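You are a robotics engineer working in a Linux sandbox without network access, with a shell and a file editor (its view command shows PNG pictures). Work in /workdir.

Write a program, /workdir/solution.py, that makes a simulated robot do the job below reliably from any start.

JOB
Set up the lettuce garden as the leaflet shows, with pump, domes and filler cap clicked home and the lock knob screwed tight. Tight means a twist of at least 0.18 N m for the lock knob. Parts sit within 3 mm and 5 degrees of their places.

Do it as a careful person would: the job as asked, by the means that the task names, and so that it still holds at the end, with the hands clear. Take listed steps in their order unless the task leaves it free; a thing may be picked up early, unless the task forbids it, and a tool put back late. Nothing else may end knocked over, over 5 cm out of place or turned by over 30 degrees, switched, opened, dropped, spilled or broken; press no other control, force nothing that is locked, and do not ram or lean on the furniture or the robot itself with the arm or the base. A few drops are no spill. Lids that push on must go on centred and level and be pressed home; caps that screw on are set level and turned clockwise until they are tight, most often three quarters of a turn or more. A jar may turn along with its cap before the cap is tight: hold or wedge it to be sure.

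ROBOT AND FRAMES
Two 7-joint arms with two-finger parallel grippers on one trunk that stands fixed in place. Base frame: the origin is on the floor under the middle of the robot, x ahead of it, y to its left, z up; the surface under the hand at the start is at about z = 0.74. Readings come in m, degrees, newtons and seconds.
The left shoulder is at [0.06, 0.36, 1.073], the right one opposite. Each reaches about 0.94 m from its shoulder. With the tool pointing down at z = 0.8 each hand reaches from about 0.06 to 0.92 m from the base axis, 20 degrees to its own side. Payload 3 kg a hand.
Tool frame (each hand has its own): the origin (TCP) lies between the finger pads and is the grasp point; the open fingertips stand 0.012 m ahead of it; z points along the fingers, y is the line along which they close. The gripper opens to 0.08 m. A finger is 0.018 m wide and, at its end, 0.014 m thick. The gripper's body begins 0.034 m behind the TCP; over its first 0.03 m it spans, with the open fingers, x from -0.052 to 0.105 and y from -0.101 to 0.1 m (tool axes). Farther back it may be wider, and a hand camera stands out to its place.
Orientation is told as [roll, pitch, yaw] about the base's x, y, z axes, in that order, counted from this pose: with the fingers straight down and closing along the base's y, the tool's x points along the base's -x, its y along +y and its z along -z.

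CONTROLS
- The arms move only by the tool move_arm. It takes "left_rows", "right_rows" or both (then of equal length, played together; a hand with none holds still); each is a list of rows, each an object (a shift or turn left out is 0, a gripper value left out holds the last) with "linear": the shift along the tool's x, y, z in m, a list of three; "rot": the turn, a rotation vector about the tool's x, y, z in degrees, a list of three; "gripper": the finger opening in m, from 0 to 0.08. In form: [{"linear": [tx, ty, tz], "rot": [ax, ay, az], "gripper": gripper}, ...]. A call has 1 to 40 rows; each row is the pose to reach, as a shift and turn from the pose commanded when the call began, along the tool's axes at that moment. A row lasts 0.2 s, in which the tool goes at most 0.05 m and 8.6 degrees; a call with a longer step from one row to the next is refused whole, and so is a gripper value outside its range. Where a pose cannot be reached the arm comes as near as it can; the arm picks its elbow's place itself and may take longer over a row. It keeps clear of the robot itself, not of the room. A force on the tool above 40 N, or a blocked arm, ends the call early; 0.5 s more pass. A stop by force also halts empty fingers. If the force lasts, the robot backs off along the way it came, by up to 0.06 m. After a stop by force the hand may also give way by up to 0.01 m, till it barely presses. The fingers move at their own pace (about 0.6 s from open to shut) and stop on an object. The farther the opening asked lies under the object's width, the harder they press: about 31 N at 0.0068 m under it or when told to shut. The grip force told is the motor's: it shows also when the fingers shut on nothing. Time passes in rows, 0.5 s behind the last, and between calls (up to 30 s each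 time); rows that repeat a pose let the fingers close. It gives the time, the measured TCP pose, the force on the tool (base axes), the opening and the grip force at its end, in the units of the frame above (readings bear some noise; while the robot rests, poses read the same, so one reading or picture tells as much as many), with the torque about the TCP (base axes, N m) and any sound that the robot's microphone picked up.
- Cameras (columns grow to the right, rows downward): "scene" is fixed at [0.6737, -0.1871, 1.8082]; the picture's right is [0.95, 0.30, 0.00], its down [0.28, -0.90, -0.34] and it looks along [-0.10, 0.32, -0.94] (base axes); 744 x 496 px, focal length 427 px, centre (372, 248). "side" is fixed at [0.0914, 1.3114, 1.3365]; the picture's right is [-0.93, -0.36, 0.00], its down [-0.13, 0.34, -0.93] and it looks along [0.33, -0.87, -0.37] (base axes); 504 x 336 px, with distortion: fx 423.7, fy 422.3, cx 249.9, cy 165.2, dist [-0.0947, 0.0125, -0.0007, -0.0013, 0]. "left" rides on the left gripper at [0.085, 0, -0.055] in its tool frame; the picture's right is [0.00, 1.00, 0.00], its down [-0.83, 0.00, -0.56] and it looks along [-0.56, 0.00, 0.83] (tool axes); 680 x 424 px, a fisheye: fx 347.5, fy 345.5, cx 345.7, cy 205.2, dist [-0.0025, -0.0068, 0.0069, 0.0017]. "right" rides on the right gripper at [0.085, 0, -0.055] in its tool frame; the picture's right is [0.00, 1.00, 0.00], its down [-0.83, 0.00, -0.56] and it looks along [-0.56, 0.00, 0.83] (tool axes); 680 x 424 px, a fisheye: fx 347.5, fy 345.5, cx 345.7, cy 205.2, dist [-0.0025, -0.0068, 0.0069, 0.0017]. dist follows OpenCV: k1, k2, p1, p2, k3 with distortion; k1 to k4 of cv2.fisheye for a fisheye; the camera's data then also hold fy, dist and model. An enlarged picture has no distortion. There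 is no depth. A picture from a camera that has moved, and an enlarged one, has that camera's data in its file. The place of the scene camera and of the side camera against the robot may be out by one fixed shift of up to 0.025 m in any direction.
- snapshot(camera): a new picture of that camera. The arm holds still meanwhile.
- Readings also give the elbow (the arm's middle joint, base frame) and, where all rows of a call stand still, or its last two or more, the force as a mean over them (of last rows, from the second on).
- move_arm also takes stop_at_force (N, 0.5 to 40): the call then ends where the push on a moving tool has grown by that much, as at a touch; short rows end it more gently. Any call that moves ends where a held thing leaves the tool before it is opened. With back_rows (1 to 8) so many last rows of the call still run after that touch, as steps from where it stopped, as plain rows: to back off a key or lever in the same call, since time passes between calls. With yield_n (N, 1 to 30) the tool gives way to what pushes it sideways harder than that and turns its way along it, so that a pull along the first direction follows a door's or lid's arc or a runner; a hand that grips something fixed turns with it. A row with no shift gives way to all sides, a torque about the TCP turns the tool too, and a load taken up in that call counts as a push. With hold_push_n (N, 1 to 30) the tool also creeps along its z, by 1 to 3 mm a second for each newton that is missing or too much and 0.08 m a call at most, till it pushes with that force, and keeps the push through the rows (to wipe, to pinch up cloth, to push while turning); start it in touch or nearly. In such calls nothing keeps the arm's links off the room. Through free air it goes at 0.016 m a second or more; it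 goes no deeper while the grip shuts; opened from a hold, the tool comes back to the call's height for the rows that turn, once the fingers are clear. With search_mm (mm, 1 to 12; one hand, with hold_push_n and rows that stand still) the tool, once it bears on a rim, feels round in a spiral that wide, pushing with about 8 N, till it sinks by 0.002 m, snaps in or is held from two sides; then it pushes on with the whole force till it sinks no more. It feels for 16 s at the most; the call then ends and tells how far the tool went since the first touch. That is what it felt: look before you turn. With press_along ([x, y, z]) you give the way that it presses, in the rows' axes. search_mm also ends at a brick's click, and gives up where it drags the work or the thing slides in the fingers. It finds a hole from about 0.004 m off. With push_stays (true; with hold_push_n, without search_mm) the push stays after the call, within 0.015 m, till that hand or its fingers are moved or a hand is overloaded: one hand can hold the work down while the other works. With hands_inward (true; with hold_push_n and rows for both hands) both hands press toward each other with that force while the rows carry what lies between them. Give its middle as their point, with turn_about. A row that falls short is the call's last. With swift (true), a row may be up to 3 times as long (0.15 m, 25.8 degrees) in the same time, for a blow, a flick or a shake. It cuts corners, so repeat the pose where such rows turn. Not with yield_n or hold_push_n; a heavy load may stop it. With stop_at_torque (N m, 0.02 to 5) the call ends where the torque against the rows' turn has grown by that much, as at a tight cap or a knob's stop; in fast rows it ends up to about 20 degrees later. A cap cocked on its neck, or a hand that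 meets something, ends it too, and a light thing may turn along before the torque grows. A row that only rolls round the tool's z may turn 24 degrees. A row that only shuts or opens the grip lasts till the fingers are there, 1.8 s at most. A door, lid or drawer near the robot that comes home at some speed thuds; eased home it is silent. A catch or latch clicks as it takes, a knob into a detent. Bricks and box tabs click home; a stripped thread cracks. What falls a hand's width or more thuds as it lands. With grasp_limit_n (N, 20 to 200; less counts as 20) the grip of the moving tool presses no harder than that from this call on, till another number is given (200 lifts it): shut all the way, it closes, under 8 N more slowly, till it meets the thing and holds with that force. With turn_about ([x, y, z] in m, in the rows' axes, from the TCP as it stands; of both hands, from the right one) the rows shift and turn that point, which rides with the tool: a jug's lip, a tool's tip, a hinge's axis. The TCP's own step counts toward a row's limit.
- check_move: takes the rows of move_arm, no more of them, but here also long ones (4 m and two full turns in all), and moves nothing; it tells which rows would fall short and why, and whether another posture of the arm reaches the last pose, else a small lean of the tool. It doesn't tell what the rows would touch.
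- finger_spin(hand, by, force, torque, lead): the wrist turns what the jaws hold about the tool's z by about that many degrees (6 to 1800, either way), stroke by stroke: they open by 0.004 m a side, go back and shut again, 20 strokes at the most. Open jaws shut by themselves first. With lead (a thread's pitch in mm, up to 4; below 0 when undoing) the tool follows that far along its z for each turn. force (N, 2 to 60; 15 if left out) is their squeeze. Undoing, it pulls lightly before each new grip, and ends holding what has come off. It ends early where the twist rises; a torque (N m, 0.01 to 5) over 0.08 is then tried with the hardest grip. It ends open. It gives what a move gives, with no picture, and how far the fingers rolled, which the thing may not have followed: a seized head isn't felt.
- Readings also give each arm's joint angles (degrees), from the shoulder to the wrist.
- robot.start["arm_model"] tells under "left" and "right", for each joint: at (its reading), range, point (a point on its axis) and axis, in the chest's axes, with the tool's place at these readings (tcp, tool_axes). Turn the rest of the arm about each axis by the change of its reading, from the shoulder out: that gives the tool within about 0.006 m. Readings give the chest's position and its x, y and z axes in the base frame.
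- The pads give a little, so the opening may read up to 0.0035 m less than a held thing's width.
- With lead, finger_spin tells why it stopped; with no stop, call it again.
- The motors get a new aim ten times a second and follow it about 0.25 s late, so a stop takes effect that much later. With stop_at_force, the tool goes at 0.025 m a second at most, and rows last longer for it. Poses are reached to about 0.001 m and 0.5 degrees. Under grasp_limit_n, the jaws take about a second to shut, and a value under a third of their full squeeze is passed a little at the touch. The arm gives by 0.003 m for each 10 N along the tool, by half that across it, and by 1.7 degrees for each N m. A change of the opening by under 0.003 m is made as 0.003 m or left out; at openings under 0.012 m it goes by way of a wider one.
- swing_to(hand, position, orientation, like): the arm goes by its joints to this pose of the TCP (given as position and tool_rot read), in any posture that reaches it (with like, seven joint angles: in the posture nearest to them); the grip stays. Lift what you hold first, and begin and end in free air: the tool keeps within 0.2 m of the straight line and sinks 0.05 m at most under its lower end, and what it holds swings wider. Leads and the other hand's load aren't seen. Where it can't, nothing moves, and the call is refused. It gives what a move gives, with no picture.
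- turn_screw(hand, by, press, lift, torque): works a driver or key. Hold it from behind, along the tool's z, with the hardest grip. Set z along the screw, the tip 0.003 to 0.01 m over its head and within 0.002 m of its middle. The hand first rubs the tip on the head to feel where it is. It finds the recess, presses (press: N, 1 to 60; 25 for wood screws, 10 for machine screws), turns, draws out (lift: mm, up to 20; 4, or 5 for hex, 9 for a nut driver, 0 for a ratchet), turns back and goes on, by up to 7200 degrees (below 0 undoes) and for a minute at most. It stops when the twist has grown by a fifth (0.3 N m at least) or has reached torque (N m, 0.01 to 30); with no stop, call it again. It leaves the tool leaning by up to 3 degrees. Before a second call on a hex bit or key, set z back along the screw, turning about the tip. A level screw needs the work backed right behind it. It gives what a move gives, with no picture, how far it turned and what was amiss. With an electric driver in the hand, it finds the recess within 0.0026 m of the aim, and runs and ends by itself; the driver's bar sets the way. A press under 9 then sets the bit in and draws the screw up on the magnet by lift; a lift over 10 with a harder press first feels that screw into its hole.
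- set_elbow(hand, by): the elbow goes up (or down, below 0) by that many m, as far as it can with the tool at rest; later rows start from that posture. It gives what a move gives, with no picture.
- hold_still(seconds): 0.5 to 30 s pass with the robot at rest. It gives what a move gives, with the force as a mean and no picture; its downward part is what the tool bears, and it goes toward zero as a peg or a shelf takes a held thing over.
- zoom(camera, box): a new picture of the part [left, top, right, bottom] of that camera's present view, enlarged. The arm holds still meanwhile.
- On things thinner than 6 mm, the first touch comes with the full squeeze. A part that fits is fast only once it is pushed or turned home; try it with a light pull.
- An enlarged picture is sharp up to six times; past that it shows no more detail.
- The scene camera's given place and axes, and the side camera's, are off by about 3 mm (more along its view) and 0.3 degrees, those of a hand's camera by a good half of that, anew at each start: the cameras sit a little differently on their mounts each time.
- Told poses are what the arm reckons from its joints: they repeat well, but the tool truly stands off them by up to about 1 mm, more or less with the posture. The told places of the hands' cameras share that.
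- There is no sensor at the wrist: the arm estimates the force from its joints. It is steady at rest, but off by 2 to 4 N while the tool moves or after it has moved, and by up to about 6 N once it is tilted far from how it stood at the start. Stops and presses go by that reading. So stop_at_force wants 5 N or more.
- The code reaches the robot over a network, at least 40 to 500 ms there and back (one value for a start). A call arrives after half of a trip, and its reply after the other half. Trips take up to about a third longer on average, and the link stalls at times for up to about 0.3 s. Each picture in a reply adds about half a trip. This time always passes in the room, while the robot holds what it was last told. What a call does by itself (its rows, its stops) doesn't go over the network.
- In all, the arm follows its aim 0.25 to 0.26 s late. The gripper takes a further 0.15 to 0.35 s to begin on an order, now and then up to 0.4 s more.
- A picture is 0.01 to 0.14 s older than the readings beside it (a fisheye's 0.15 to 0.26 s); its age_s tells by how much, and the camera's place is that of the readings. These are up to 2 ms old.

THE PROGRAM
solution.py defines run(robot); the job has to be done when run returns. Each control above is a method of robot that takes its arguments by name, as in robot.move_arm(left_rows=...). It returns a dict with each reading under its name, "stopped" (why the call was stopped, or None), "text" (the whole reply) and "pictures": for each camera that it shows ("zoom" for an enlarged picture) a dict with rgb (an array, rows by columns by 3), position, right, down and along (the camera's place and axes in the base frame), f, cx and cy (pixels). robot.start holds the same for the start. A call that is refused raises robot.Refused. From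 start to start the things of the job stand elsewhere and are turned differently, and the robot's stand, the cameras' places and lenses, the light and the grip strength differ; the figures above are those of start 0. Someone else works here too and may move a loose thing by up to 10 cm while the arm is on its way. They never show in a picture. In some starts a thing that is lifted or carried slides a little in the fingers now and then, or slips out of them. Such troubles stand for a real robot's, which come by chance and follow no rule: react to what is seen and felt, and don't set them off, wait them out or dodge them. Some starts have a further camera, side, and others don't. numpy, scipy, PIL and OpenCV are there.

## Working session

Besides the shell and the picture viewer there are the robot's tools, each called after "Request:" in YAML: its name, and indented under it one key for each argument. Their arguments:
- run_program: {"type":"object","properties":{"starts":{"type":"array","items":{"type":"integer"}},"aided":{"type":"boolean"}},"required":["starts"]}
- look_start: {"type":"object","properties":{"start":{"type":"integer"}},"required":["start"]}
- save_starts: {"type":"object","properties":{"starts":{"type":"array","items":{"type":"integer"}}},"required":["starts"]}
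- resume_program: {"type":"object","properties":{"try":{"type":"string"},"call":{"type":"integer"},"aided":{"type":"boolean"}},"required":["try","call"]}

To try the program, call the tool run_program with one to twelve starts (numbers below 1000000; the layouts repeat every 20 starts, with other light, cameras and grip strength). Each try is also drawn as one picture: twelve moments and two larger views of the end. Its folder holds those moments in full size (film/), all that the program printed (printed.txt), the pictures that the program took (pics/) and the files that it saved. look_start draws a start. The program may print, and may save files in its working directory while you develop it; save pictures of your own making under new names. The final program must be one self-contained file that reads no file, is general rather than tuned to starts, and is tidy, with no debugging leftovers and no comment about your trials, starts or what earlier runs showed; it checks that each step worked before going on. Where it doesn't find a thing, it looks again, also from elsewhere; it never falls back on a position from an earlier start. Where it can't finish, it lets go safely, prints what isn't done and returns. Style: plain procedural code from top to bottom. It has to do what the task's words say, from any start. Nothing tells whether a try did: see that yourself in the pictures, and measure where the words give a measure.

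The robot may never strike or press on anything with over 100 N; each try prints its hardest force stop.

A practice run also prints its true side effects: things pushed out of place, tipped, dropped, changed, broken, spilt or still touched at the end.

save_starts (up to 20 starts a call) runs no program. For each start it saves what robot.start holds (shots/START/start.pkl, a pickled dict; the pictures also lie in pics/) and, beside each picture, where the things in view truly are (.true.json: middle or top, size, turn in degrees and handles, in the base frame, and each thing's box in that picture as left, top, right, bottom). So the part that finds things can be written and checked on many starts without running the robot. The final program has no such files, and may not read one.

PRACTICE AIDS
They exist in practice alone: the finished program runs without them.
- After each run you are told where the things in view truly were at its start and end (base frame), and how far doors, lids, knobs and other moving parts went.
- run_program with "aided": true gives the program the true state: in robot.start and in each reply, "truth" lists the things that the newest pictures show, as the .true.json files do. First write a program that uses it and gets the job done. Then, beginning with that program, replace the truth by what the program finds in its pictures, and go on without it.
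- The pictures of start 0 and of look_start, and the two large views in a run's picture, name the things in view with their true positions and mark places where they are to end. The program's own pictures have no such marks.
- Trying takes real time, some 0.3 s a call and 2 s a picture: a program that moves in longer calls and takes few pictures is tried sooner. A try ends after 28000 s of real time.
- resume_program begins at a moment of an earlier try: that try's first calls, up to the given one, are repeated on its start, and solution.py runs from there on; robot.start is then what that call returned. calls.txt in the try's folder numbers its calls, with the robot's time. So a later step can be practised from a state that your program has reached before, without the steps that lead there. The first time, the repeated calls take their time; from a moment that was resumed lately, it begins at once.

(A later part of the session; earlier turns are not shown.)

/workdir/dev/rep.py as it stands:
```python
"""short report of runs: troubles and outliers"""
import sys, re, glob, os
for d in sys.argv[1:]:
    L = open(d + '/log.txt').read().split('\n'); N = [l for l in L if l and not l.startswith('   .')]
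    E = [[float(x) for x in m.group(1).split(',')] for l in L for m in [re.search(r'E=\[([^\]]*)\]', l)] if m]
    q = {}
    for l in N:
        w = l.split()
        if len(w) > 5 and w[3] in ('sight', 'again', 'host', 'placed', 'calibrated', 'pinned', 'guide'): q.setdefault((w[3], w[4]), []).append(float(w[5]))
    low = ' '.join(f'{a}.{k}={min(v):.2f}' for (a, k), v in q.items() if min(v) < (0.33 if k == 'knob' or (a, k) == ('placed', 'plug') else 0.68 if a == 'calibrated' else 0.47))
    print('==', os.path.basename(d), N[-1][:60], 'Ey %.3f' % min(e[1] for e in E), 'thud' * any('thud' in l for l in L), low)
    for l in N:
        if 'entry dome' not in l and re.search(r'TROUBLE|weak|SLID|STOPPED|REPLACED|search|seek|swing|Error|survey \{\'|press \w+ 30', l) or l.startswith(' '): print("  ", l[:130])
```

Request:
run_program:
  starts: [153,159,161]

```text
start 153: the program ran to its end; ended at 1346 s after 712 calls; force stops 0; side effects: none; picture: runs/052_start153/film.png
truly, at the start (base frame, m): garden base middle [0.57, 0.023, 0.782], turned 3.0 degrees; grow deck middle [0.613, 0.307, 0.757], turned -91.0 degrees; water gauge middle [0.575, 0.168, 0.785], turned -91.0 degrees; grow basket middle [0.514, 0.38, 0.771], turned -91.0 degrees; seed plug middle [0.455, 0.381, 0.774], turned -91.0 degrees; grow basket middle [0.513, 0.312, 0.771], turned -91.0 degrees; seed plug middle [0.454, 0.313, 0.774], turned -91.0 degrees; grow basket middle [0.513, 0.244, 0.771], turned -91.0 degrees; seed plug middle [0.454, 0.245, 0.774], turned -91.0 degrees; grow basket middle [0.512, 0.176, 0.771], turned -91.0 degrees; seed plug middle [0.453, 0.177, 0.774], turned -91.0 degrees; lamp post middle [0.663, -0.426, 0.859], turned -94.0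 degrees; lamp hood middle [0.625, -0.281, 0.757], turned -94.0 degrees; water pump middle [0.64, 0.167, 0.768], turned -91.0 degrees; grow dome middle [0.603, -0.114, 0.758], turned -65.0 degrees; grow dome middle [0.49, -0.261, 0.762], turned -94.0 degrees
truly, at the end (base frame, m): garden base middle [0.571, 0.024, 0.782], turned 3.0 degrees; grow deck middle [0.573, 0.01, 0.832], turned 3.0 degrees; water gauge middle [0.572, 0.046, 0.811], turned -89.0 degrees; grow basket middle [0.513, -0.019, 0.812], turned -48.0 degrees; seed plug middle [0.514, -0.02, 0.819], turned -119.0 degrees; grow basket middle [0.51, 0.035, 0.812], turned -133.0 degrees; seed plug middle [0.509, 0.035, 0.819], turned -108.0 degrees; grow basket middle [0.637, -0.013, 0.812], turned -134.0 degrees; seed plug middle [0.637, -0.012, 0.819], turned -118.0 degrees; grow basket middle [0.634, 0.041, 0.812], turned -133.0 degrees; seed plug middle [0.634, 0.041, 0.819], turned -88.0 degrees; lamp post middle [0.569, 0.083, 0.881], turned -87.0 degrees; lamp hood middle [0.572, 0.03, 0.978], turned 3.0 degrees; water pump middle [0.572, 0.01, 0.77], turned 3.0 degrees; grow dome middle [0.634, 0.041, 0.855], turned -62.0 degrees; grow dome middle [0.637, -0.013, 0.855], turned -122.0 degrees
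The lettuce garden is set up.

start 159: the program ran to its end; ended at 1251 s after 710 calls; force stops 0; side effects: none; picture: runs/052_start159/film.png
truly, at the start (base frame, m): garden base middle [0.703, -0.005, 0.782], turned 27.0 degrees; grow deck middle [0.762, 0.315, 0.757], turned -90.0 degrees; water gauge middle [0.725, 0.175, 0.785], turned -90.0 degrees; grow basket middle [0.662, 0.387, 0.771], turned -90.0 degrees; seed plug middle [0.603, 0.387, 0.774], turned -90.0 degrees; grow basket middle [0.662, 0.319, 0.771], turned -90.0 degrees; seed plug middle [0.603, 0.319, 0.774], turned -90.0 degrees; grow basket middle [0.662, 0.251, 0.771], turned -90.0 degrees; seed plug middle [0.603, 0.251, 0.774], turned -90.0 degrees; grow basket middle [0.662, 0.183, 0.771], turned -90.0 degrees; seed plug middle [0.603, 0.183, 0.774], turned -90.0 degrees; lamp post middle [0.801, -0.421, 0.859], turned -86.0 degrees; lamp hood middle [0.744, -0.283, 0.757], turned -86.0 degrees; water pump middle [0.79, 0.175, 0.768], turned -90.0 degrees; grow dome middle [0.602, -0.216, 0.762], turned -86.0 degrees; grow dome middle [0.607, -0.281, 0.762], turned -86.0 degrees
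truly, at the end (base frame, m): garden base middle [0.704, -0.004, 0.782], turned 27.0 degrees; grow deck middle [0.711, -0.016, 0.832], turned 27.0 degrees; water gauge middle [0.695, 0.016, 0.811], turned -123.0 degrees; grow basket middle [0.669, -0.068, 0.812], turned -108.0 degrees; seed plug middle [0.669, -0.069, 0.819], turned -63.0 degrees; grow basket middle [0.644, -0.02, 0.812], turned -108.0 degrees; seed plug middle [0.644, -0.02, 0.819], turned -93.0 degrees; grow basket middle [0.777, -0.012, 0.812], turned -168.0 degrees; seed plug middle [0.777, -0.013, 0.819], turned -51.0 degrees; grow basket middle [0.753, 0.035, 0.812], turned -123.0 degrees; seed plug middle [0.753, 0.035, 0.819], turned -92.0 degrees; lamp post middle [0.677, 0.048, 0.881], turned -63.0 degrees; lamp hood middle [0.701, 0.002, 0.978], turned 27.0 degrees; water pump middle [0.71, -0.017, 0.77], turned -153.0 degrees; grow dome middle [0.753, 0.035, 0.855], turned -103.0 degrees; grow dome middle [0.777, -0.012, 0.855], turned -55.0 degrees
The lettuce garden is set up.

start 161: the program ran to its end; ended at 1544 s after 817 calls; force stops 0; side effects: none; picture: runs/052_start161/film.png
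truly, at the start (base frame, m): garden base middle [0.641, 0.156, 0.782], turned -7.0 degrees; grow deck middle [0.717, 0.445, 0.757], turned -87.0 degrees; water gauge middle [0.688, 0.304, 0.785], turned -87.0 degrees; grow basket middle [0.613, 0.512, 0.771], turned -87.0 degrees; seed plug middle [0.554, 0.508, 0.774], turned -87.0 degrees; grow basket middle [0.617, 0.444, 0.771], turned -87.0 degrees; seed plug middle [0.558, 0.44, 0.774], turned -87.0 degrees; grow basket middle [0.62, 0.376, 0.771], turned -87.0 degrees; seed plug middle [0.562, 0.372, 0.774], turned -87.0 degrees; grow basket middle [0.624, 0.308, 0.771], turned -87.0 degrees; seed plug middle [0.566, 0.304, 0.774], turned -87.0 degrees; lamp post middle [0.755, -0.273, 0.859], turned -93.0 degrees; lamp hood middle [0.717, -0.129, 0.757], turned -93.0 degrees; water pump middle [0.753, 0.307, 0.768], turned -87.0 degrees; grow dome middle [0.719, 0.031, 0.758], turned -104.0 degrees; grow dome middle [0.582, -0.109, 0.762], turned -93.0 degrees
truly, at the end (base frame, m): garden base middle [0.641, 0.157, 0.782], turned -7.0 degrees; grow deck middle [0.64, 0.142, 0.832], turned -7.0 degrees; water gauge middle [0.644, 0.178, 0.811], turned -35.0 degrees; grow basket middle [0.699, 0.108, 0.812], turned -168.0 degrees; seed plug middle [0.705, 0.16, 0.819], turned -92.0 degrees; grow basket middle [0.583, 0.176, 0.812], turned -50.0 degrees; seed plug middle [0.699, 0.108, 0.819], turned -64.0 degrees; grow basket middle [0.575, 0.122, 0.812], turned -80.0 degrees; seed plug middle [0.575, 0.122, 0.819], turned -65.0 degrees; grow basket middle [0.706, 0.161, 0.812], turned -62.0 degrees; seed plug middle [0.583, 0.175, 0.819], turned -64.0 degrees; lamp post middle [0.649, 0.215, 0.881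], turned -97.0 degrees; lamp hood middle [0.642, 0.163, 0.978], turned -8.0 degrees; water pump middle [0.64, 0.143, 0.77], turned -7.0 degrees; grow dome middle [0.706, 0.161, 0.855], turned -180.0 degrees; grow dome middle [0.583, 0.176, 0.855], turned -115.0 degrees
At the deck: the deck did not come to rest on its seat.
The lettuce garden is set up.
```

```bash
cd /workdir && python dev/rep.py runs/052_*; cat > /tmp/cmp.py <<'E'
import sys, difflib
def rd(d):
    L=[l.split() for l in open(d+'/calls.txt')]; t=[0]+[float(l[1]) for l in L]
    return [(l[3], t[i+1]-t[i]) for i,l in enumerate(L)]
for s in (153,159):
    a,b=rd(f'runs/051_start{s}'),rd(f'runs/052_start{s}')
    log={int(l.split()[0][1:]):l for l in open(f'runs/052_start{s}/log.txt') if l.startswith('   .')}
    sm=difflib.SequenceMatcher(None,[x[0] for x in a],[x[0] for x in b],autojunk=False)
    print('==',s)
    for op,i1,i2,j1,j2 in sm.get_opcodes():
        if op!='equal': print(op,i1+1,i2,j1+1,j2); continue
        for i,j in zip(range(i1,i2),range(j1,j2)):
            if abs(a[i][1]-b[j][1])>0.75: print(i+1,j+1,a[i][0],round(a[i][1],1),round(b[j][1],1),log.get(j+1,'')[:130].strip())
E
python /tmp/cmp.py
```

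```text
== 052_start153 #712 v144 c110 real 1e+03 calls 712 Ey -0.400  
   #231 v52 c64 weak deck 0.541 [0.8411, 0.0887, 1.0163]
   #390 v85 c86 hold SLID plug 0.675 0.805 [2.54 0.38 1.91] [ 0.32 -2.68 -0.02] err -
== 052_start159 #710 v144 c99 real 965 calls 710 Ey -0.399  placed.plug=0.32
   #195 v44 c59 hold SLID cap 0.495 0.892 [ 0.04 -0.26  4.48] [-0.11  0.49  0.  ] err -
   #690 v142 c97 hold SLID knob 0.257 0.715 [ 0.46 -0.2   4.75] [0.   0.04 0.  ] err -
== 052_start161 #817 v161 c113 real 1.11e+03 calls 817 Ey -0.399  placed.post=0.20
   #149 v34 c53 hold SLID deck 0.239 0.741 [ 0.6  -0.02  4.13] [ 0.53  0.75 -0.38] err -
   #149 v34 c53 TROUBLE deck the deck did not come to rest on its seat
   #170 v37 c55 seek deck 2 0.89 [ 0.13  0.12 -0.55] err -
   #197 v43 c58 hold SLID deck 0.32 0.88 [-0.38 -0.03  5.96] [ 0.03 -0.37 -0.1 ] err -
   #385 v82 c77 hold SLID basket 0.242 0.851 [0.29 0.01 5.5 ] [-0.02  0.18  0.  ] err -
   #693 v140 c98 hold SLID post 0.462 0.72 [-0.76 -0.37  0.85] [-0.08  0.18 -0.11] err -
   #723 v147 c102 REPLACED post 0.861 [-0.23 -0.25  0.86] 0.111 False err -
   #742 v151 c103 weak post 0.577 [ 0.1  -2.1   0.09]
== 153
103 103 move_arm 1.4 2.3 .103 t=185.8 move_arm {'left_rows': 8, 'hold_push_n': 25} p=[0.5721, 0.0075, 0.7971] r=[0.0, -0.8, -47.8] F=[-5.3, 4.8, 25.8] M
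104 104 move_arm 1.3 2.2 .104 t=188.0 move_arm {'left_rows': 1} p=[0.5719, 0.0076, 0.797] r=[0.0, -0.8, -47.8] F=[1.9, -1.0, 1.3] M=[0.26, 0.11, -0.03]
193 193 move_arm 1.8 0.9 .193 t=337.7 move_arm {'right_rows': 1} p=[0.5743, -0.0268, 0.8753] r=[-0.3, -0.1, 3.1] F=[0.6, -0.9, 0.8] M=[0.19, -0.06, 0.08
221 221 move_arm 3.0 2.1 .221 t=380.8 move_arm {'left_rows': 6, 'stop_at_force': 6} p=[0.576, 0.1679, 0.8188] r=[0.1, 0.0, 0.0] F=[1.5, -0.6, 0.3] M=[0.
232 232 move_arm 2.3 7.3 .232 t=399.4 move_arm {'left_rows': 1} p=[0.5718, 0.0454, 0.9152] r=[0.2, -0.2, 2.4] F=[2.4, -1.0, 1.6] M=[0.16, 0.06, -0.06] w
245 245 swing_to 5.0 7.0 .245 t=427.2 swing_to {'hand': 'left', 'position': [0.5136804545625537, 0.37983382803190335, 0.9025], 'like': [-2.5043453991617
297 297 move_arm 1.5 2.4 .297 t=506.0 move_arm {'left_rows': 1} p=[0.5103, 0.0321, 0.8956] r=[0.5, 0.2, -87.6] F=[1.1, 1.2, 0.0] M=[-0.17, 0.18, -0.04]
insert 356 355 356 356
416 417 swing_to 1.8 2.6 .417 t=697.3 swing_to {'hand': 'left', 'position': [0.5117703087244901, 0.0333619326752722, 0.9265377682069229], 'like': [35.87
509 510 move_arm 1.7 0.9 .510 t=842.2 move_arm {'right_rows': 1} p=[0.5138, -0.02, 0.8919] r=[-0.1, 0.2, -42.9] F=[-1.6, 0.5, -0.5] M=[-0.19, -0.13, 0.0
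562 563 move_arm 1.2 2.1 .563 t=923.6 move_arm {'right_rows': 6, 'stop_at_force': 6} p=[0.4896, -0.2603, 0.7686] r=[0.1, 0.0, -14.6] F=[-0.2, -0.1, -1.4
564 565 move_arm 3.8 1.6 .565 t=926.8 move_arm {'right_rows': 4} p=[0.4891, -0.2606, 0.7805] r=[0.1, 0.0, -14.6] F=[0.2, -0.8, -0.2] M=[0.17, 0.04, -0.0
566 567 swing_to 1.5 2.4 .567 t=931.2 swing_to {'hand': 'right', 'position': [0.6361044684962247, -0.014639532248094953, 0.9108707811423696], 'like': [3
delete 570 589 571 570
645 626 swing_to 2.2 3.0 .626 t=1022.1 swing_to {'hand': 'right', 'position': [0.5700240896250068, 0.08475454553899207, 1.089061589271491], 'like': [41.
679 660 swing_to 2.2 3.0 .660 t=1079.2 swing_to {'hand': 'right', 'position': [0.5255492608556885, 0.14620935363585139, 1.0456702866134542], 'like': [47
684 665 move_arm 3.0 3.8 .665 t=1086.6 move_arm {'right_rows': 10} p=[0.5704, 0.0132, 1.0356] r=[-0.4, 0.0, 92.4] F=[0.0, -0.2, -2.0] M=[-0.09, -0.04, -
709 690 swing_to 2.7 3.5 .690 t=1132.8 swing_to {'hand': 'right', 'position': [0.5685308074579987, 0.08100342750381107, 1.045306152128722], 'like': [40.
720 701 finger_spin 62.3 61.3 .701 t=1208.3 finger_spin {'hand': 'right', 'by': 1440, 'force': 20, 'torque': 0.3, 'lead': 1.0} p=[0.5703, 0.0815, 1.0135] r=[
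722 703 finger_spin 45.3 46.4 .703 t=1318.1 finger_spin {'hand': 'right', 'by': 1440, 'force': 20, 'torque': 0.3, 'lead': 1.0} p=[0.5697, 0.0816, 1.0088] r=[
== 159
68 68 move_arm 7.9 7.1 .68 t=121.8 move_arm {'left_rows': 6} p=[0.769, 0.3214, 1.0606] r=[-0.2, 0.1, -149.9] F=[1.5, 1.0, -0.7] M=[-0.1, 0.23, -0.04]
103 103 move_arm 1.5 2.3 .103 t=170.2 move_arm {'left_rows': 8, 'hold_push_n': 25} p=[0.7107, -0.0176, 0.7967] r=[-0.1, -0.2, -19.1] F=[-10.1, 7.5, 25.0
delete 111 146 111 110
147 111 swing_to 3.5 1.3 .111 t=181.0 swing_to {'hand': 'left', 'position': [0.6781354265206948, 0.006229242035629818, 1.0620986362532263], 'like': [27.
236 200 move_arm 1.4 2.2 .200 t=320.8 move_arm {'right_rows': 1} p=[0.7259, -0.047, 0.8669] r=[-0.2, -0.5, -17.7] F=[-0.1, -0.8, 1.5] M=[0.06, -0.07, 0.
268 232 move_arm 2.3 1.5 .232 t=367.8 move_arm {'left_rows': 1} p=[0.6948, 0.0163, 0.9136] r=[-0.2, -0.4, -47.5] F=[1.0, -0.1, 1.8] M=[-0.01, 0.15, 0.02
294 258 move_arm 2.2 1.0 .258 t=410.2 move_arm {'left_rows': 1} p=[0.6682, -0.0678, 0.9058] r=[0.0, 0.1, -62.9] F=[1.2, 0.2, 0.5] M=[-0.17, 0.23, 0.01]
398 362 move_arm 7.6 1.6 .362 t=557.4 move_arm {'left_rows': 1} p=[0.754, 0.0367, 0.8957] r=[-0.5, 0.1, -62.7] F=[1.6, 1.1, 0.2] M=[-0.13, 0.27, 0.08] w
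561 525 move_arm 1.6 2.4 .525 t=798.7 move_arm {'right_rows': 5} p=[0.6162, -0.4166, 0.8329] r=[0.1, -0.1, -15.0] F=[-0.1, -0.8, 0.6] M=[0.04, -0.05, 0.
589 553 swing_to 2.4 3.2 .553 t=839.0 swing_to {'hand': 'right', 'position': [0.60657837741584, -0.2834500202115917, 0.9176], 'like': [11.69928607872273
618 582 swing_to 4.0 3.2 .582 t=881.3 swing_to {'hand': 'right', 'position': [0.6003940906210146, -0.22034531111908703, 0.9161], 'like': [15.67374690293
660 624 swing_to 2.7 1.9 .624 t=941.9 swing_to {'hand': 'right', 'position': [0.6769665382430945, 0.04937512395236303, 1.0893306382419414], 'like': [33.
731 695 move_arm 2.0 2.9 .695 t=1047.3 move_arm {'right_rows': 1} p=[0.6771, 0.0471, 1.038] r=[0.0, 0.1, -17.6] F=[1.7, -1.5, -0.8] M=[0.06, 0.24, 0.1]
736 700 finger_spin 63.9 62.7 .700 t=1178.6 finger_spin {'hand': 'right', 'by': 1440, 'force': 20, 'torque': 0.3, 'lead': 1.0} p=[0.6762, 0.0486, 1.0134] r=[
737 701 finger_spin 37.0 45.6 .701 t=1224.2 finger_spin {'hand': 'right', 'by': 1440, 'force': 20, 'torque': 0.3, 'lead': 1.0} p=[0.6762, 0.0484, 1.0125] r=[
```

```bash
cd /workdir && grep -n -B22 -A6 "TROUBLE" runs/052_start161/log.txt | cut -c1-290
```

```text
85-#130 v31 c52 again deck 0.931 0.839 [0.03 0.04 0.44] [-0.03  0.04  0.04] err -
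86-   .131 t=235.0 move_arm {'left_rows': 5, 'stop_at_force': 6} p=[0.7167, 0.4452, 0.7658] r=[0.2, 0.3, -176.2] F=[1.3, -1.3, 1.0] M=[0.12, 0.16, -0.03] w=0.058 g=0.0 E=[0.3399, 0.402, 1.2371] J=[-9, 45, 2, 99, -2, 35, -183] STOP=None | 
87-   .132 t=236.9 move_arm {'left_rows': 1, 'grasp_limit_n': 60} p=[0.7169, 0.4448, 0.7661] r=[0.2, 0.3, -176.2] F=[0.6, -1.1, 1.3] M=[0.1, 0.14, -0.03] w=0.0436 g=43.7 E=[0.339, 0.4018, 1.2369] J=[-9, 45, 2, 99, -2, 35, -183] STOP=None | 
88-#132 v31 c52 gripped deck 0.0436 [ 0.34  0.7  -0.6 ]
89-   .133 t=238.4 move_arm {'left_rows': 4} p=[0.7167, 0.4449, 0.778] r=[0.2, 0.3, -176.2] F=[-0.6, -0.4, -3.3] M=[-0.12, -0.04, -0.09] w=0.0436 g=43.6 E=[0.3349, 0.402, 1.244] J=[-9, 44, 2, 100, -2, 36, -183] STOP=None | 
90-   .134 t=240.7 move_arm {'left_rows': 7} p=[0.7175, 0.4447, 0.9411] r=[0.2, -0.1, -176.2] F=[0.5, -1.7, -2.0] M=[0.03, 0.1, -0.01] w=0.0436 g=44.3 E=[0.2771, 0.393, 1.3152] J=[-9, 28, 2, 100, -1, 53, -183] STOP=None | 
91-   .135 t=244.3 swing_to {'hand': 'left', 'position': [0.6290275052133137, 0.06099152859182064, 0.940588438475373], 'like': [27.740631262461353, 24.35135048950182, 0.0, 104.9082789470768, 0.0, 50.74037056342139, -69.46460898826973], 'orientation': [0.0, 0.0, -97.20524025073108]} p=[0.62
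92-#137 v32 c53 hold kept deck 0.881 0.873 [-0.23 -0.11  0.36] [ 0.2  -0.13  0.31] err -
93-#139 v33 c53 host base 0.494 [-0.62  0.31  0.06] 0.00783 err -
94-   .140 t=250.5 move_arm {'left_rows': 8} p=[0.6376, 0.14, 0.8697] r=[-2.3, -4.8, -96.9] F=[-1.4, -3.8, 1.0] M=[0.42, -0.07, 0.04] w=0.0436 g=43.7 E=[0.268, 0.286, 1.314] J=[19, 28, 1, 111, 7, 42, -82] STOP=None | 
95-   .141 t=252.3 move_arm {'left_rows': 5, 'stop_at_force': 8} p=[0.6377, 0.14, 0.8592] r=[-2.3, -4.8, -96.9] F=[0.5, -3.5, -0.1] M=[0.24, 0.0, 0.05] w=0.0436 g=44.4 E=[0.2721, 0.285, 1.3102] J=[19, 29, 1, 111, 7, 41, -83] STOP=None | 
96-   .142 t=254.7 move_arm {'left_rows': 8, 'stop_at_force': 6} p=[0.6379, 0.1402, 0.8515] r=[-2.3, -4.8, -96.9] F=[0.8, -3.7, 0.1] M=[0.29, 0.1, -0.05] w=0.0436 g=44.0 E=[0.2761, 0.284, 1.306] J=[19, 30, 1, 111, 7, 40, -83] STOP=None | 
97-#142 v33 c53 tipped [ 0.27 -0.22 -0.07]
98-   .143 t=256.6 move_arm {'left_rows': 6} p=[0.6407, 0.1406, 0.8525] r=[-2.4, -5.0, -97.0] F=[-0.4, -3.0, -0.9] M=[0.24, 0.15, -0.09] w=0.0432 g=43.4 E=[0.277, 0.285, 1.305] J=[19, 30, 1, 110, 8, 41, -83] STOP=None | 
99-   .144 t=259.0 move_arm {'left_rows': 8, 'stop_at_force': 15} p=[0.6397, 0.1406, 0.8489] r=[-0.2, -4.8, -96.7] F=[-1.6, -1.2, 4.8] M=[0.14, 1.13, -0.22] w=0.0432 g=43.5 E=[0.2751, 0.284, 1.3071] J=[19, 30, 1, 112, 7, 37, -82] STOP=None | 
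100-#144 v33 c53 tipped [0.06 0.63 1.72]
101-   .145 t=261.2 move_arm {'left_rows': 7} p=[0.6399, 0.142, 0.848] r=[0.1, -4.5, -96.9] F=[-0.1, -6.6, 6.0] M=[0.51, 0.42, -0.05] w=0.0432 g=43.2 E=[0.2751, 0.284, 1.3071] J=[19, 30, 1, 113, 7, 37, -82] STOP=None | 
102-   .146 t=263.8 move_arm {'left_rows': 9, 'stop_at_force': 15} p=[0.6396, 0.1412, 0.8456] r=[0.4, -1.2, -97.0] F=[-3.9, -4.5, 15.1] M=[0.03, 0.82, -0.07] w=0.0432 g=43.4 E=[0.2741, 0.2759, 1.3049] J=[22, 30, -2, 112, 3, 37, -79] STOP=None | 
103-#146 v33 c53 levelled [ 0.13 -0.59  4.27]
104-   .147 t=266.2 move_arm {'left_rows': 8, 'hold_push_n': 8} p=[0.6397, 0.1412, 0.8455] r=[0.7, -0.7, -97.0] F=[-1.9, -5.1, 11.0] M=[0.17, 0.98, -0.02] w=0.0432 g=43.2 E=[0.273, 0.2749, 1.3049] J=[22, 30, -2, 112, 3, 37, -78] STOP=None | 
105-#149 v34 c53 hold SLID deck 0.239 0.741 [ 0.6  -0.02  4.13] [ 0.53  0.75 -0.38] err -
106-#149 v34 c53 lying [1.38 0.38 4.56] 0.114
107:#149 v34 c53 TROUBLE deck the deck did not come to rest on its seat
108-   .150 t=272.1 move_arm {'left_rows': 11, 'stop_at_force': 20} p=[0.6389, 0.143, 0.912] r=[0.6, -0.5, -97.0] F=[-0.2, -3.3, -1.3] M=[0.15, -0.02, 0.05] w=0.0432 g=44.1 E=[0.2449, 0.287, 1.3321] J=[22, 23, -2, 112, 2, 44, -78] STOP=None | 
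109-   .151 t=273.0 move_arm {'right_rows': 1} p=[0.3799, -0.3797, 1.1294] r=[0.2, 0.1, -0.3] F=[-2.4, 0.4, 0.1] M=[-0.11, -0.02, 0.04] w=0.08 g=0.0 E=[-0.099, -0.351, 1.3579] J=[-3, -44, 0, 149, 0, 75, -3] STOP=None | 
110-   .152 t=276.5 swing_to {'hand': 'left', 'position': [0.7164089533966221, 0.4444217016425463, 0.9118], 'like': [-7.53701700410673, 30.115775826973127, 0.0, 100.28216205042543, 0.0, 49.602062122601446, -184.11872778620142], 'orientation': [0.7546309621528957, -0.4910365857185662, -176.
111-   .153 t=278.6 move_arm {'left_rows': 6} p=[0.7168, 0.4439, 0.7903] r=[0.7, -0.5, -176.7] F=[1.4, -1.4, 0.4] M=[0.08, 0.3, -0.05] w=0.0432 g=43.5 E=[0.3319, 0.3992, 1.2498] J=[-8, 43, 1, 99, 0, 38, -184] STOP=None | 
112-#155 v35 c54 hold kept deck 0.948 0.948 [-0.44  0.1   0.08] [ 0.02  0.02 -0.04] err -
113-   .156 t=282.3 move_arm {'left_rows': 4} p=[0.7168, 0.444, 0.7805] r=[0.7, -0.5, -176.7] F=[1.1, -2.3, -0.9] M=[0.17, 0.19, 0.08] w=0.0432 g=42.8 E=[0.3348, 0.3999, 1.244] J=[-9, 44, 1, 99, 0, 38, -184] STOP=None | 
```

```bash
cd /workdir && cat > solution.py <<'E'
def run(robot):
    print(robot.start["stopped"]); print("\n".join(l for l in robot.start["text"].splitlines() if not l.startswith(("right_", "chest"))))
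E
grep -h -B4 -A2 "hold_push_n': 25" runs/052_start*/log.txt | cut -c1-330
```

```text
   .100 t=179.2 move_arm {'left_rows': 1} p=[0.572, 0.0083, 0.8231] r=[-0.1, -0.4, -47.3] F=[0.1, 0.5, 0.3] M=[-0.18, 0.2, -0.26] w=0.0073 g=29.3 E=[0.2602, 0.226, 1.2928] J=[33, 33, 1, 111, -1, 35, -12] STOP=None | 
   .101 t=181.1 move_arm {'left_rows': 6, 'stop_at_force': 8} p=[0.5708, 0.0091, 0.8104] r=[0.3, -0.7, -47.2] F=[1.2, 0.3, -1.1] M=[0.0, 0.12, 0.01] w=0.0073 g=29.1 E=[0.264, 0.2229, 1.2881] J=[34, 34, 1, 112, -1, 33, -12] STOP=None | 
   .102 t=183.5 move_arm {'left_rows': 8, 'stop_at_force': 6} p=[0.5708, 0.0081, 0.802] r=[-0.1, -0.4, -47.7] F=[1.2, 0.0, -0.5] M=[-0.01, 0.2, 0.04] w=0.0073 g=29.8 E=[0.2679, 0.2211, 1.283] J=[33, 35, 1, 111, -1, 33, -13] STOP=None | 
#102 v25 c51 entry pump  [-0.43 -0.42  4.13]
   .103 t=185.8 move_arm {'left_rows': 8, 'hold_push_n': 25} p=[0.5721, 0.0075, 0.7971] r=[0.0, -0.8, -47.8] F=[-5.3, 4.8, 25.8] M=[0.24, 0.24, 0.0] w=0.0073 g=29.4 E=[0.271, 0.22, 1.28] J=[33, 36, 1, 111, -1, 32, -13] STOP=None | heard: snap
#103 v25 c51 press pump 25 [ 0.87 -1.02 -0.77] heard: snap
   .104 t=188.0 move_arm {'left_rows': 1} p=[0.5719, 0.0076, 0.797] r=[0.0, -0.8, -47.8] F=[1.9, -1.0, 1.3] M=[0.26, 0.11, -0.03] w=0.0213 g=0.1 E=[0.2699, 0.2198, 1.2801] J=[33, 36, 1, 111, -1, 32, -13] STOP=None | 
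--
   .100 t=163.8 move_arm {'left_rows': 1} p=[0.71, -0.0175, 0.8217] r=[-0.1, -0.1, -18.6] F=[-1.1, 1.2, 1.0] M=[-0.22, -0.06, -0.11] w=0.0076 g=25.0 E=[0.325, 0.208, 1.189] J=[30, 54, 1, 72, -1, 54, 12] STOP=None | 
   .101 t=165.7 move_arm {'left_rows': 6, 'stop_at_force': 8} p=[0.7097, -0.0172, 0.808] r=[-0.1, 0.0, -18.6] F=[-1.8, 2.2, -0.6] M=[-0.27, -0.01, -0.02] w=0.0076 g=24.7 E=[0.3271, 0.2071, 1.1822] J=[30, 56, 1, 72, -1, 53, 12] STOP=None | 
   .102 t=167.9 move_arm {'left_rows': 8, 'stop_at_force': 6} p=[0.7103, -0.0174, 0.8009] r=[-0.1, 0.0, -19.1] F=[-1.5, 0.8, 0.3] M=[-0.14, 0.02, 0.13] w=0.0076 g=25.2 E=[0.3289, 0.2068, 1.1779] J=[30, 57, 1, 71, -1, 52, 11] STOP=None | 
#102 v25 c49 entry pump  [ 0.28 -0.13  4.66]
   .103 t=170.2 move_arm {'left_rows': 8, 'hold_push_n': 25} p=[0.7107, -0.0176, 0.7967] r=[-0.1, -0.2, -19.1] F=[-10.1, 7.5, 25.0] M=[-0.01, 0.25, 0.18] w=0.0076 g=24.6 E=[0.3302, 0.206, 1.1738] J=[30, 57, 1, 71, -1, 52, 11] STOP=None | heard: snap
#103 v25 c49 press pump 25 [ 0.68 -0.33  0.46] heard: snap
   .104 t=171.8 move_arm {'left_rows': 1} p=[0.7115, -0.0177, 0.7967] r=[0.0, -0.1, -19.1] F=[-0.2, 0.7, 2.4] M=[-0.14, 0.04, 0.02] w=0.0217 g=0.3 E=[0.3302, 0.206, 1.1738] J=[30, 57, 1, 70, -1, 52, 11] STOP=None | 
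--
   .100 t=181.4 move_arm {'left_rows': 1} p=[0.6385, 0.1402, 0.8209] r=[-0.4, -0.3, 38.2] F=[1.1, -3.0, 0.4] M=[0.25, 0.22, 0.1] w=0.0072 g=44.4 E=[0.285, 0.273, 1.294] J=[21, 33, -1, 112, 1, 35, 58] STOP=None | 
   .101 t=183.4 move_arm {'left_rows': 6, 'stop_at_force': 8} p=[0.6387, 0.1404, 0.8089] r=[-0.4, -0.2, 38.2] F=[0.2, -0.9, 1.7] M=[0.08, 0.03, 0.04] w=0.0072 g=44.1 E=[0.2901, 0.2708, 1.2879] J=[21, 34, -1, 112, 1, 34, 58] STOP=None | 
   .102 t=186.0 move_arm {'left_rows': 9, 'stop_at_force': 6} p=[0.6385, 0.1403, 0.7996] r=[-0.4, 0.1, 37.8] F=[1.8, -2.2, 0.5] M=[0.07, 0.28, -0.09] w=0.0072 g=43.9 E=[0.294, 0.2698, 1.282] J=[21, 36, 0, 111, 1, 33, 58] STOP=None | 
#102 v25 c50 entry pump  [-0.02 -0.01  3.75]
   .103 t=188.4 move_arm {'left_rows': 8, 'hold_push_n': 25} p=[0.6388, 0.1406, 0.7968] r=[-0.5, 0.0, 37.8] F=[-7.9, 1.4, 25.2] M=[0.22, 0.37, 0.02] w=0.0072 g=44.2 E=[0.2957, 0.2701, 1.28] J=[21, 36, 0, 111, 1, 32, 58] STOP=None | heard: snap
#103 v25 c50 press pump 25 [0.28 0.29 0.95] heard: snap
   .104 t=190.6 move_arm {'left_rows': 1} p=[0.6387, 0.1407, 0.7967] r=[-0.5, 0.0, 37.8] F=[2.5, -2.7, 1.8] M=[0.16, 0.24, 0.0] w=0.0224 g=0.0 E=[0.2952, 0.2699, 1.281] J=[21, 36, 0, 111, 1, 32, 58] STOP=None | 
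```

Request:
resume_program:
  try: "051_start153"
  call: 103

```text
start 153: the program ran to its end; ended at 187 s after 0 calls; force stops 1, the hardest at 40 N; side effects: garden pump is still touched; picture: runs/053_start153/film.png
truly, at the start (base frame, m): garden base middle [0.57, 0.023, 0.782], turned 3.0 degrees; grow deck middle [0.613, 0.307, 0.757], turned -91.0 degrees; water gauge middle [0.575, 0.168, 0.785], turned -91.0 degrees; grow basket middle [0.514, 0.38, 0.771], turned -91.0 degrees; seed plug middle [0.455, 0.381, 0.774], turned -91.0 degrees; grow basket middle [0.513, 0.312, 0.771], turned -91.0 degrees; seed plug middle [0.454, 0.313, 0.774], turned -91.0 degrees; grow basket middle [0.513, 0.244, 0.771], turned -91.0 degrees; seed plug middle [0.454, 0.245, 0.774], turned -91.0 degrees; grow basket middle [0.512, 0.176, 0.771], turned -91.0 degrees; seed plug middle [0.453, 0.177, 0.774], turned -91.0 degrees; lamp post middle [0.663, -0.426, 0.859], turned -94.0 degrees; lamp hood middle [0.625, -0.281, 0.757], turned -94.0 degrees; water pump middle [0.64, 0.167, 0.768], turned -91.0 degrees; grow dome middle [0.603, -0.114, 0.758], turned -65.0 degrees; grow dome middle [0.49, -0.261, 0.762], turned -94.0 degrees
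truly, at the end (base frame, m): garden base middle [0.57, 0.023, 0.782], turned 3.0 degrees; grow deck middle [0.613, 0.307, 0.757], turned -91.0 degrees; water gauge middle [0.575, 0.168, 0.785], turned -91.0 degrees; grow basket middle [0.514, 0.38, 0.771], turned -91.0 degrees; seed plug middle [0.455, 0.381, 0.774], turned -91.0 degrees; grow basket middle [0.513, 0.312, 0.771], turned -91.0 degrees; seed plug middle [0.454, 0.313, 0.774], turned -91.0 degrees; grow basket middle [0.513, 0.244, 0.771], turned -91.0 degrees; seed plug middle [0.454, 0.245, 0.774], turned -91.0 degrees; grow basket middle [0.512, 0.176, 0.771], turned -91.0 degrees; seed plug middle [0.453, 0.177, 0.774], turned -91.0 degrees; lamp post middle [0.663, -0.426, 0.859], turned -94.0 degrees; lamp hood middle [0.625, -0.281, 0.757], turned -94.0 degrees; water pump middle [0.571, 0.009, 0.77], turned 3.0 degrees; grow dome middle [0.603, -0.114, 0.758], turned -65.0 degrees; grow dome middle [0.49, -0.261, 0.762], turned -94.0 degrees
stopped in row 4 (left hand): the force on the tool passed its limit at 40 N (the readings are from after the stop); the commanded pose is now the measured one
time_s: 186.7
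left_position: [0.5712, 0.0079, 0.7969]
left_tool_rot: [0.2, 0.1, -42.4]
left_wrist_force: [-1.6, 1.1, 2.9]
left_mean force: [-1.36, 3.29, 10.77]
left_moment: [-0.05, 0.03, -0.14]
left_grip_width: 0.0077
left_grip_force: 29.0
left_joint angles: [35.2, 36.1, -0.6, 110.5, 0.3, 33.4, -8.0]
left_elbow: [0.2669, 0.2149, 1.2801]
left joints allow a turn about the tool's z of: [230.0, -160.0]
heard: snap
stops so far: 1, the hardest at 40 N
stopped in row 4 (left hand): the force on the tool passed its limit at 40 N (the readings are from after the stop); the commanded pose is now the measured one
```

Request:
resume_program:
  try: "051_start159"
  call: 103

```text
start 159: the program ran to its end; ended at 170 s after 0 calls; force stops 1, the hardest at 40 N; side effects: garden pump is still touched; picture: runs/054_start159/film.png
truly, at the start (base frame, m): garden base middle [0.703, -0.005, 0.782], turned 27.0 degrees; grow deck middle [0.762, 0.315, 0.757], turned -90.0 degrees; water gauge middle [0.725, 0.175, 0.785], turned -90.0 degrees; grow basket middle [0.662, 0.387, 0.771], turned -90.0 degrees; seed plug middle [0.603, 0.387, 0.774], turned -90.0 degrees; grow basket middle [0.662, 0.319, 0.771], turned -90.0 degrees; seed plug middle [0.603, 0.319, 0.774], turned -90.0 degrees; grow basket middle [0.662, 0.251, 0.771], turned -90.0 degrees; seed plug middle [0.603, 0.251, 0.774], turned -90.0 degrees; grow basket middle [0.662, 0.183, 0.771], turned -90.0 degrees; seed plug middle [0.603, 0.183, 0.774], turned -90.0 degrees; lamp post middle [0.801, -0.421, 0.859], turned -86.0 degrees; lamp hood middle [0.744, -0.283, 0.757], turned -86.0 degrees; water pump middle [0.79, 0.175, 0.768], turned -90.0 degrees; grow dome middle [0.602, -0.216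, 0.762], turned -86.0 degrees; grow dome middle [0.607, -0.281, 0.762], turned -86.0 degrees
truly, at the end (base frame, m): garden base middle [0.703, -0.005, 0.782], turned 27.0 degrees; grow deck middle [0.762, 0.315, 0.757], turned -90.0 degrees; water gauge middle [0.725, 0.175, 0.785], turned -90.0 degrees; grow basket middle [0.662, 0.387, 0.771], turned -90.0 degrees; seed plug middle [0.603, 0.387, 0.774], turned -90.0 degrees; grow basket middle [0.662, 0.319, 0.771], turned -90.0 degrees; seed plug middle [0.603, 0.319, 0.774], turned -90.0 degrees; grow basket middle [0.662, 0.251, 0.771], turned -90.0 degrees; seed plug middle [0.603, 0.251, 0.774], turned -90.0 degrees; grow basket middle [0.662, 0.183, 0.771], turned -90.0 degrees; seed plug middle [0.603, 0.183, 0.774], turned -90.0 degrees; lamp post middle [0.801, -0.421, 0.859], turned -86.0 degrees; lamp hood middle [0.744, -0.283, 0.757], turned -86.0 degrees; water pump middle [0.709, -0.018, 0.77], turned -153.0 degrees; grow dome middle [0.602, -0.216, 0.762], turned -86.0 degrees; grow dome middle [0.607, -0.281, 0.762], turned -86.0 degrees
stopped in row 4 (left hand): the force on the tool passed its limit at 40 N (the readings are from after the stop); the commanded pose is now the measured one
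time_s: 170.2
left_position: [0.7109, -0.0177, 0.7968]
left_tool_rot: [0.0, -0.2, -19.5]
left_wrist_force: [-4.8, 2.7, 1.3]
left_mean force: [-3.38, 2.84, 9.86]
left_moment: [-0.05, 0.1, 0.1]
left_grip_width: 0.0076
left_grip_force: 24.7
left_joint angles: [29.4, 57.3, 1.1, 70.7, -1.2, 51.9, 11.2]
left_elbow: [0.3302, 0.2061, 1.175]
left joints allow a turn about the tool's z of: [240.0, -120.0]
heard: snap
stops so far: 1, the hardest at 40 N
stopped in row 4 (left hand): the force on the tool passed its limit at 40 N (the readings are from after the stop); the commanded pose is now the measured one
```

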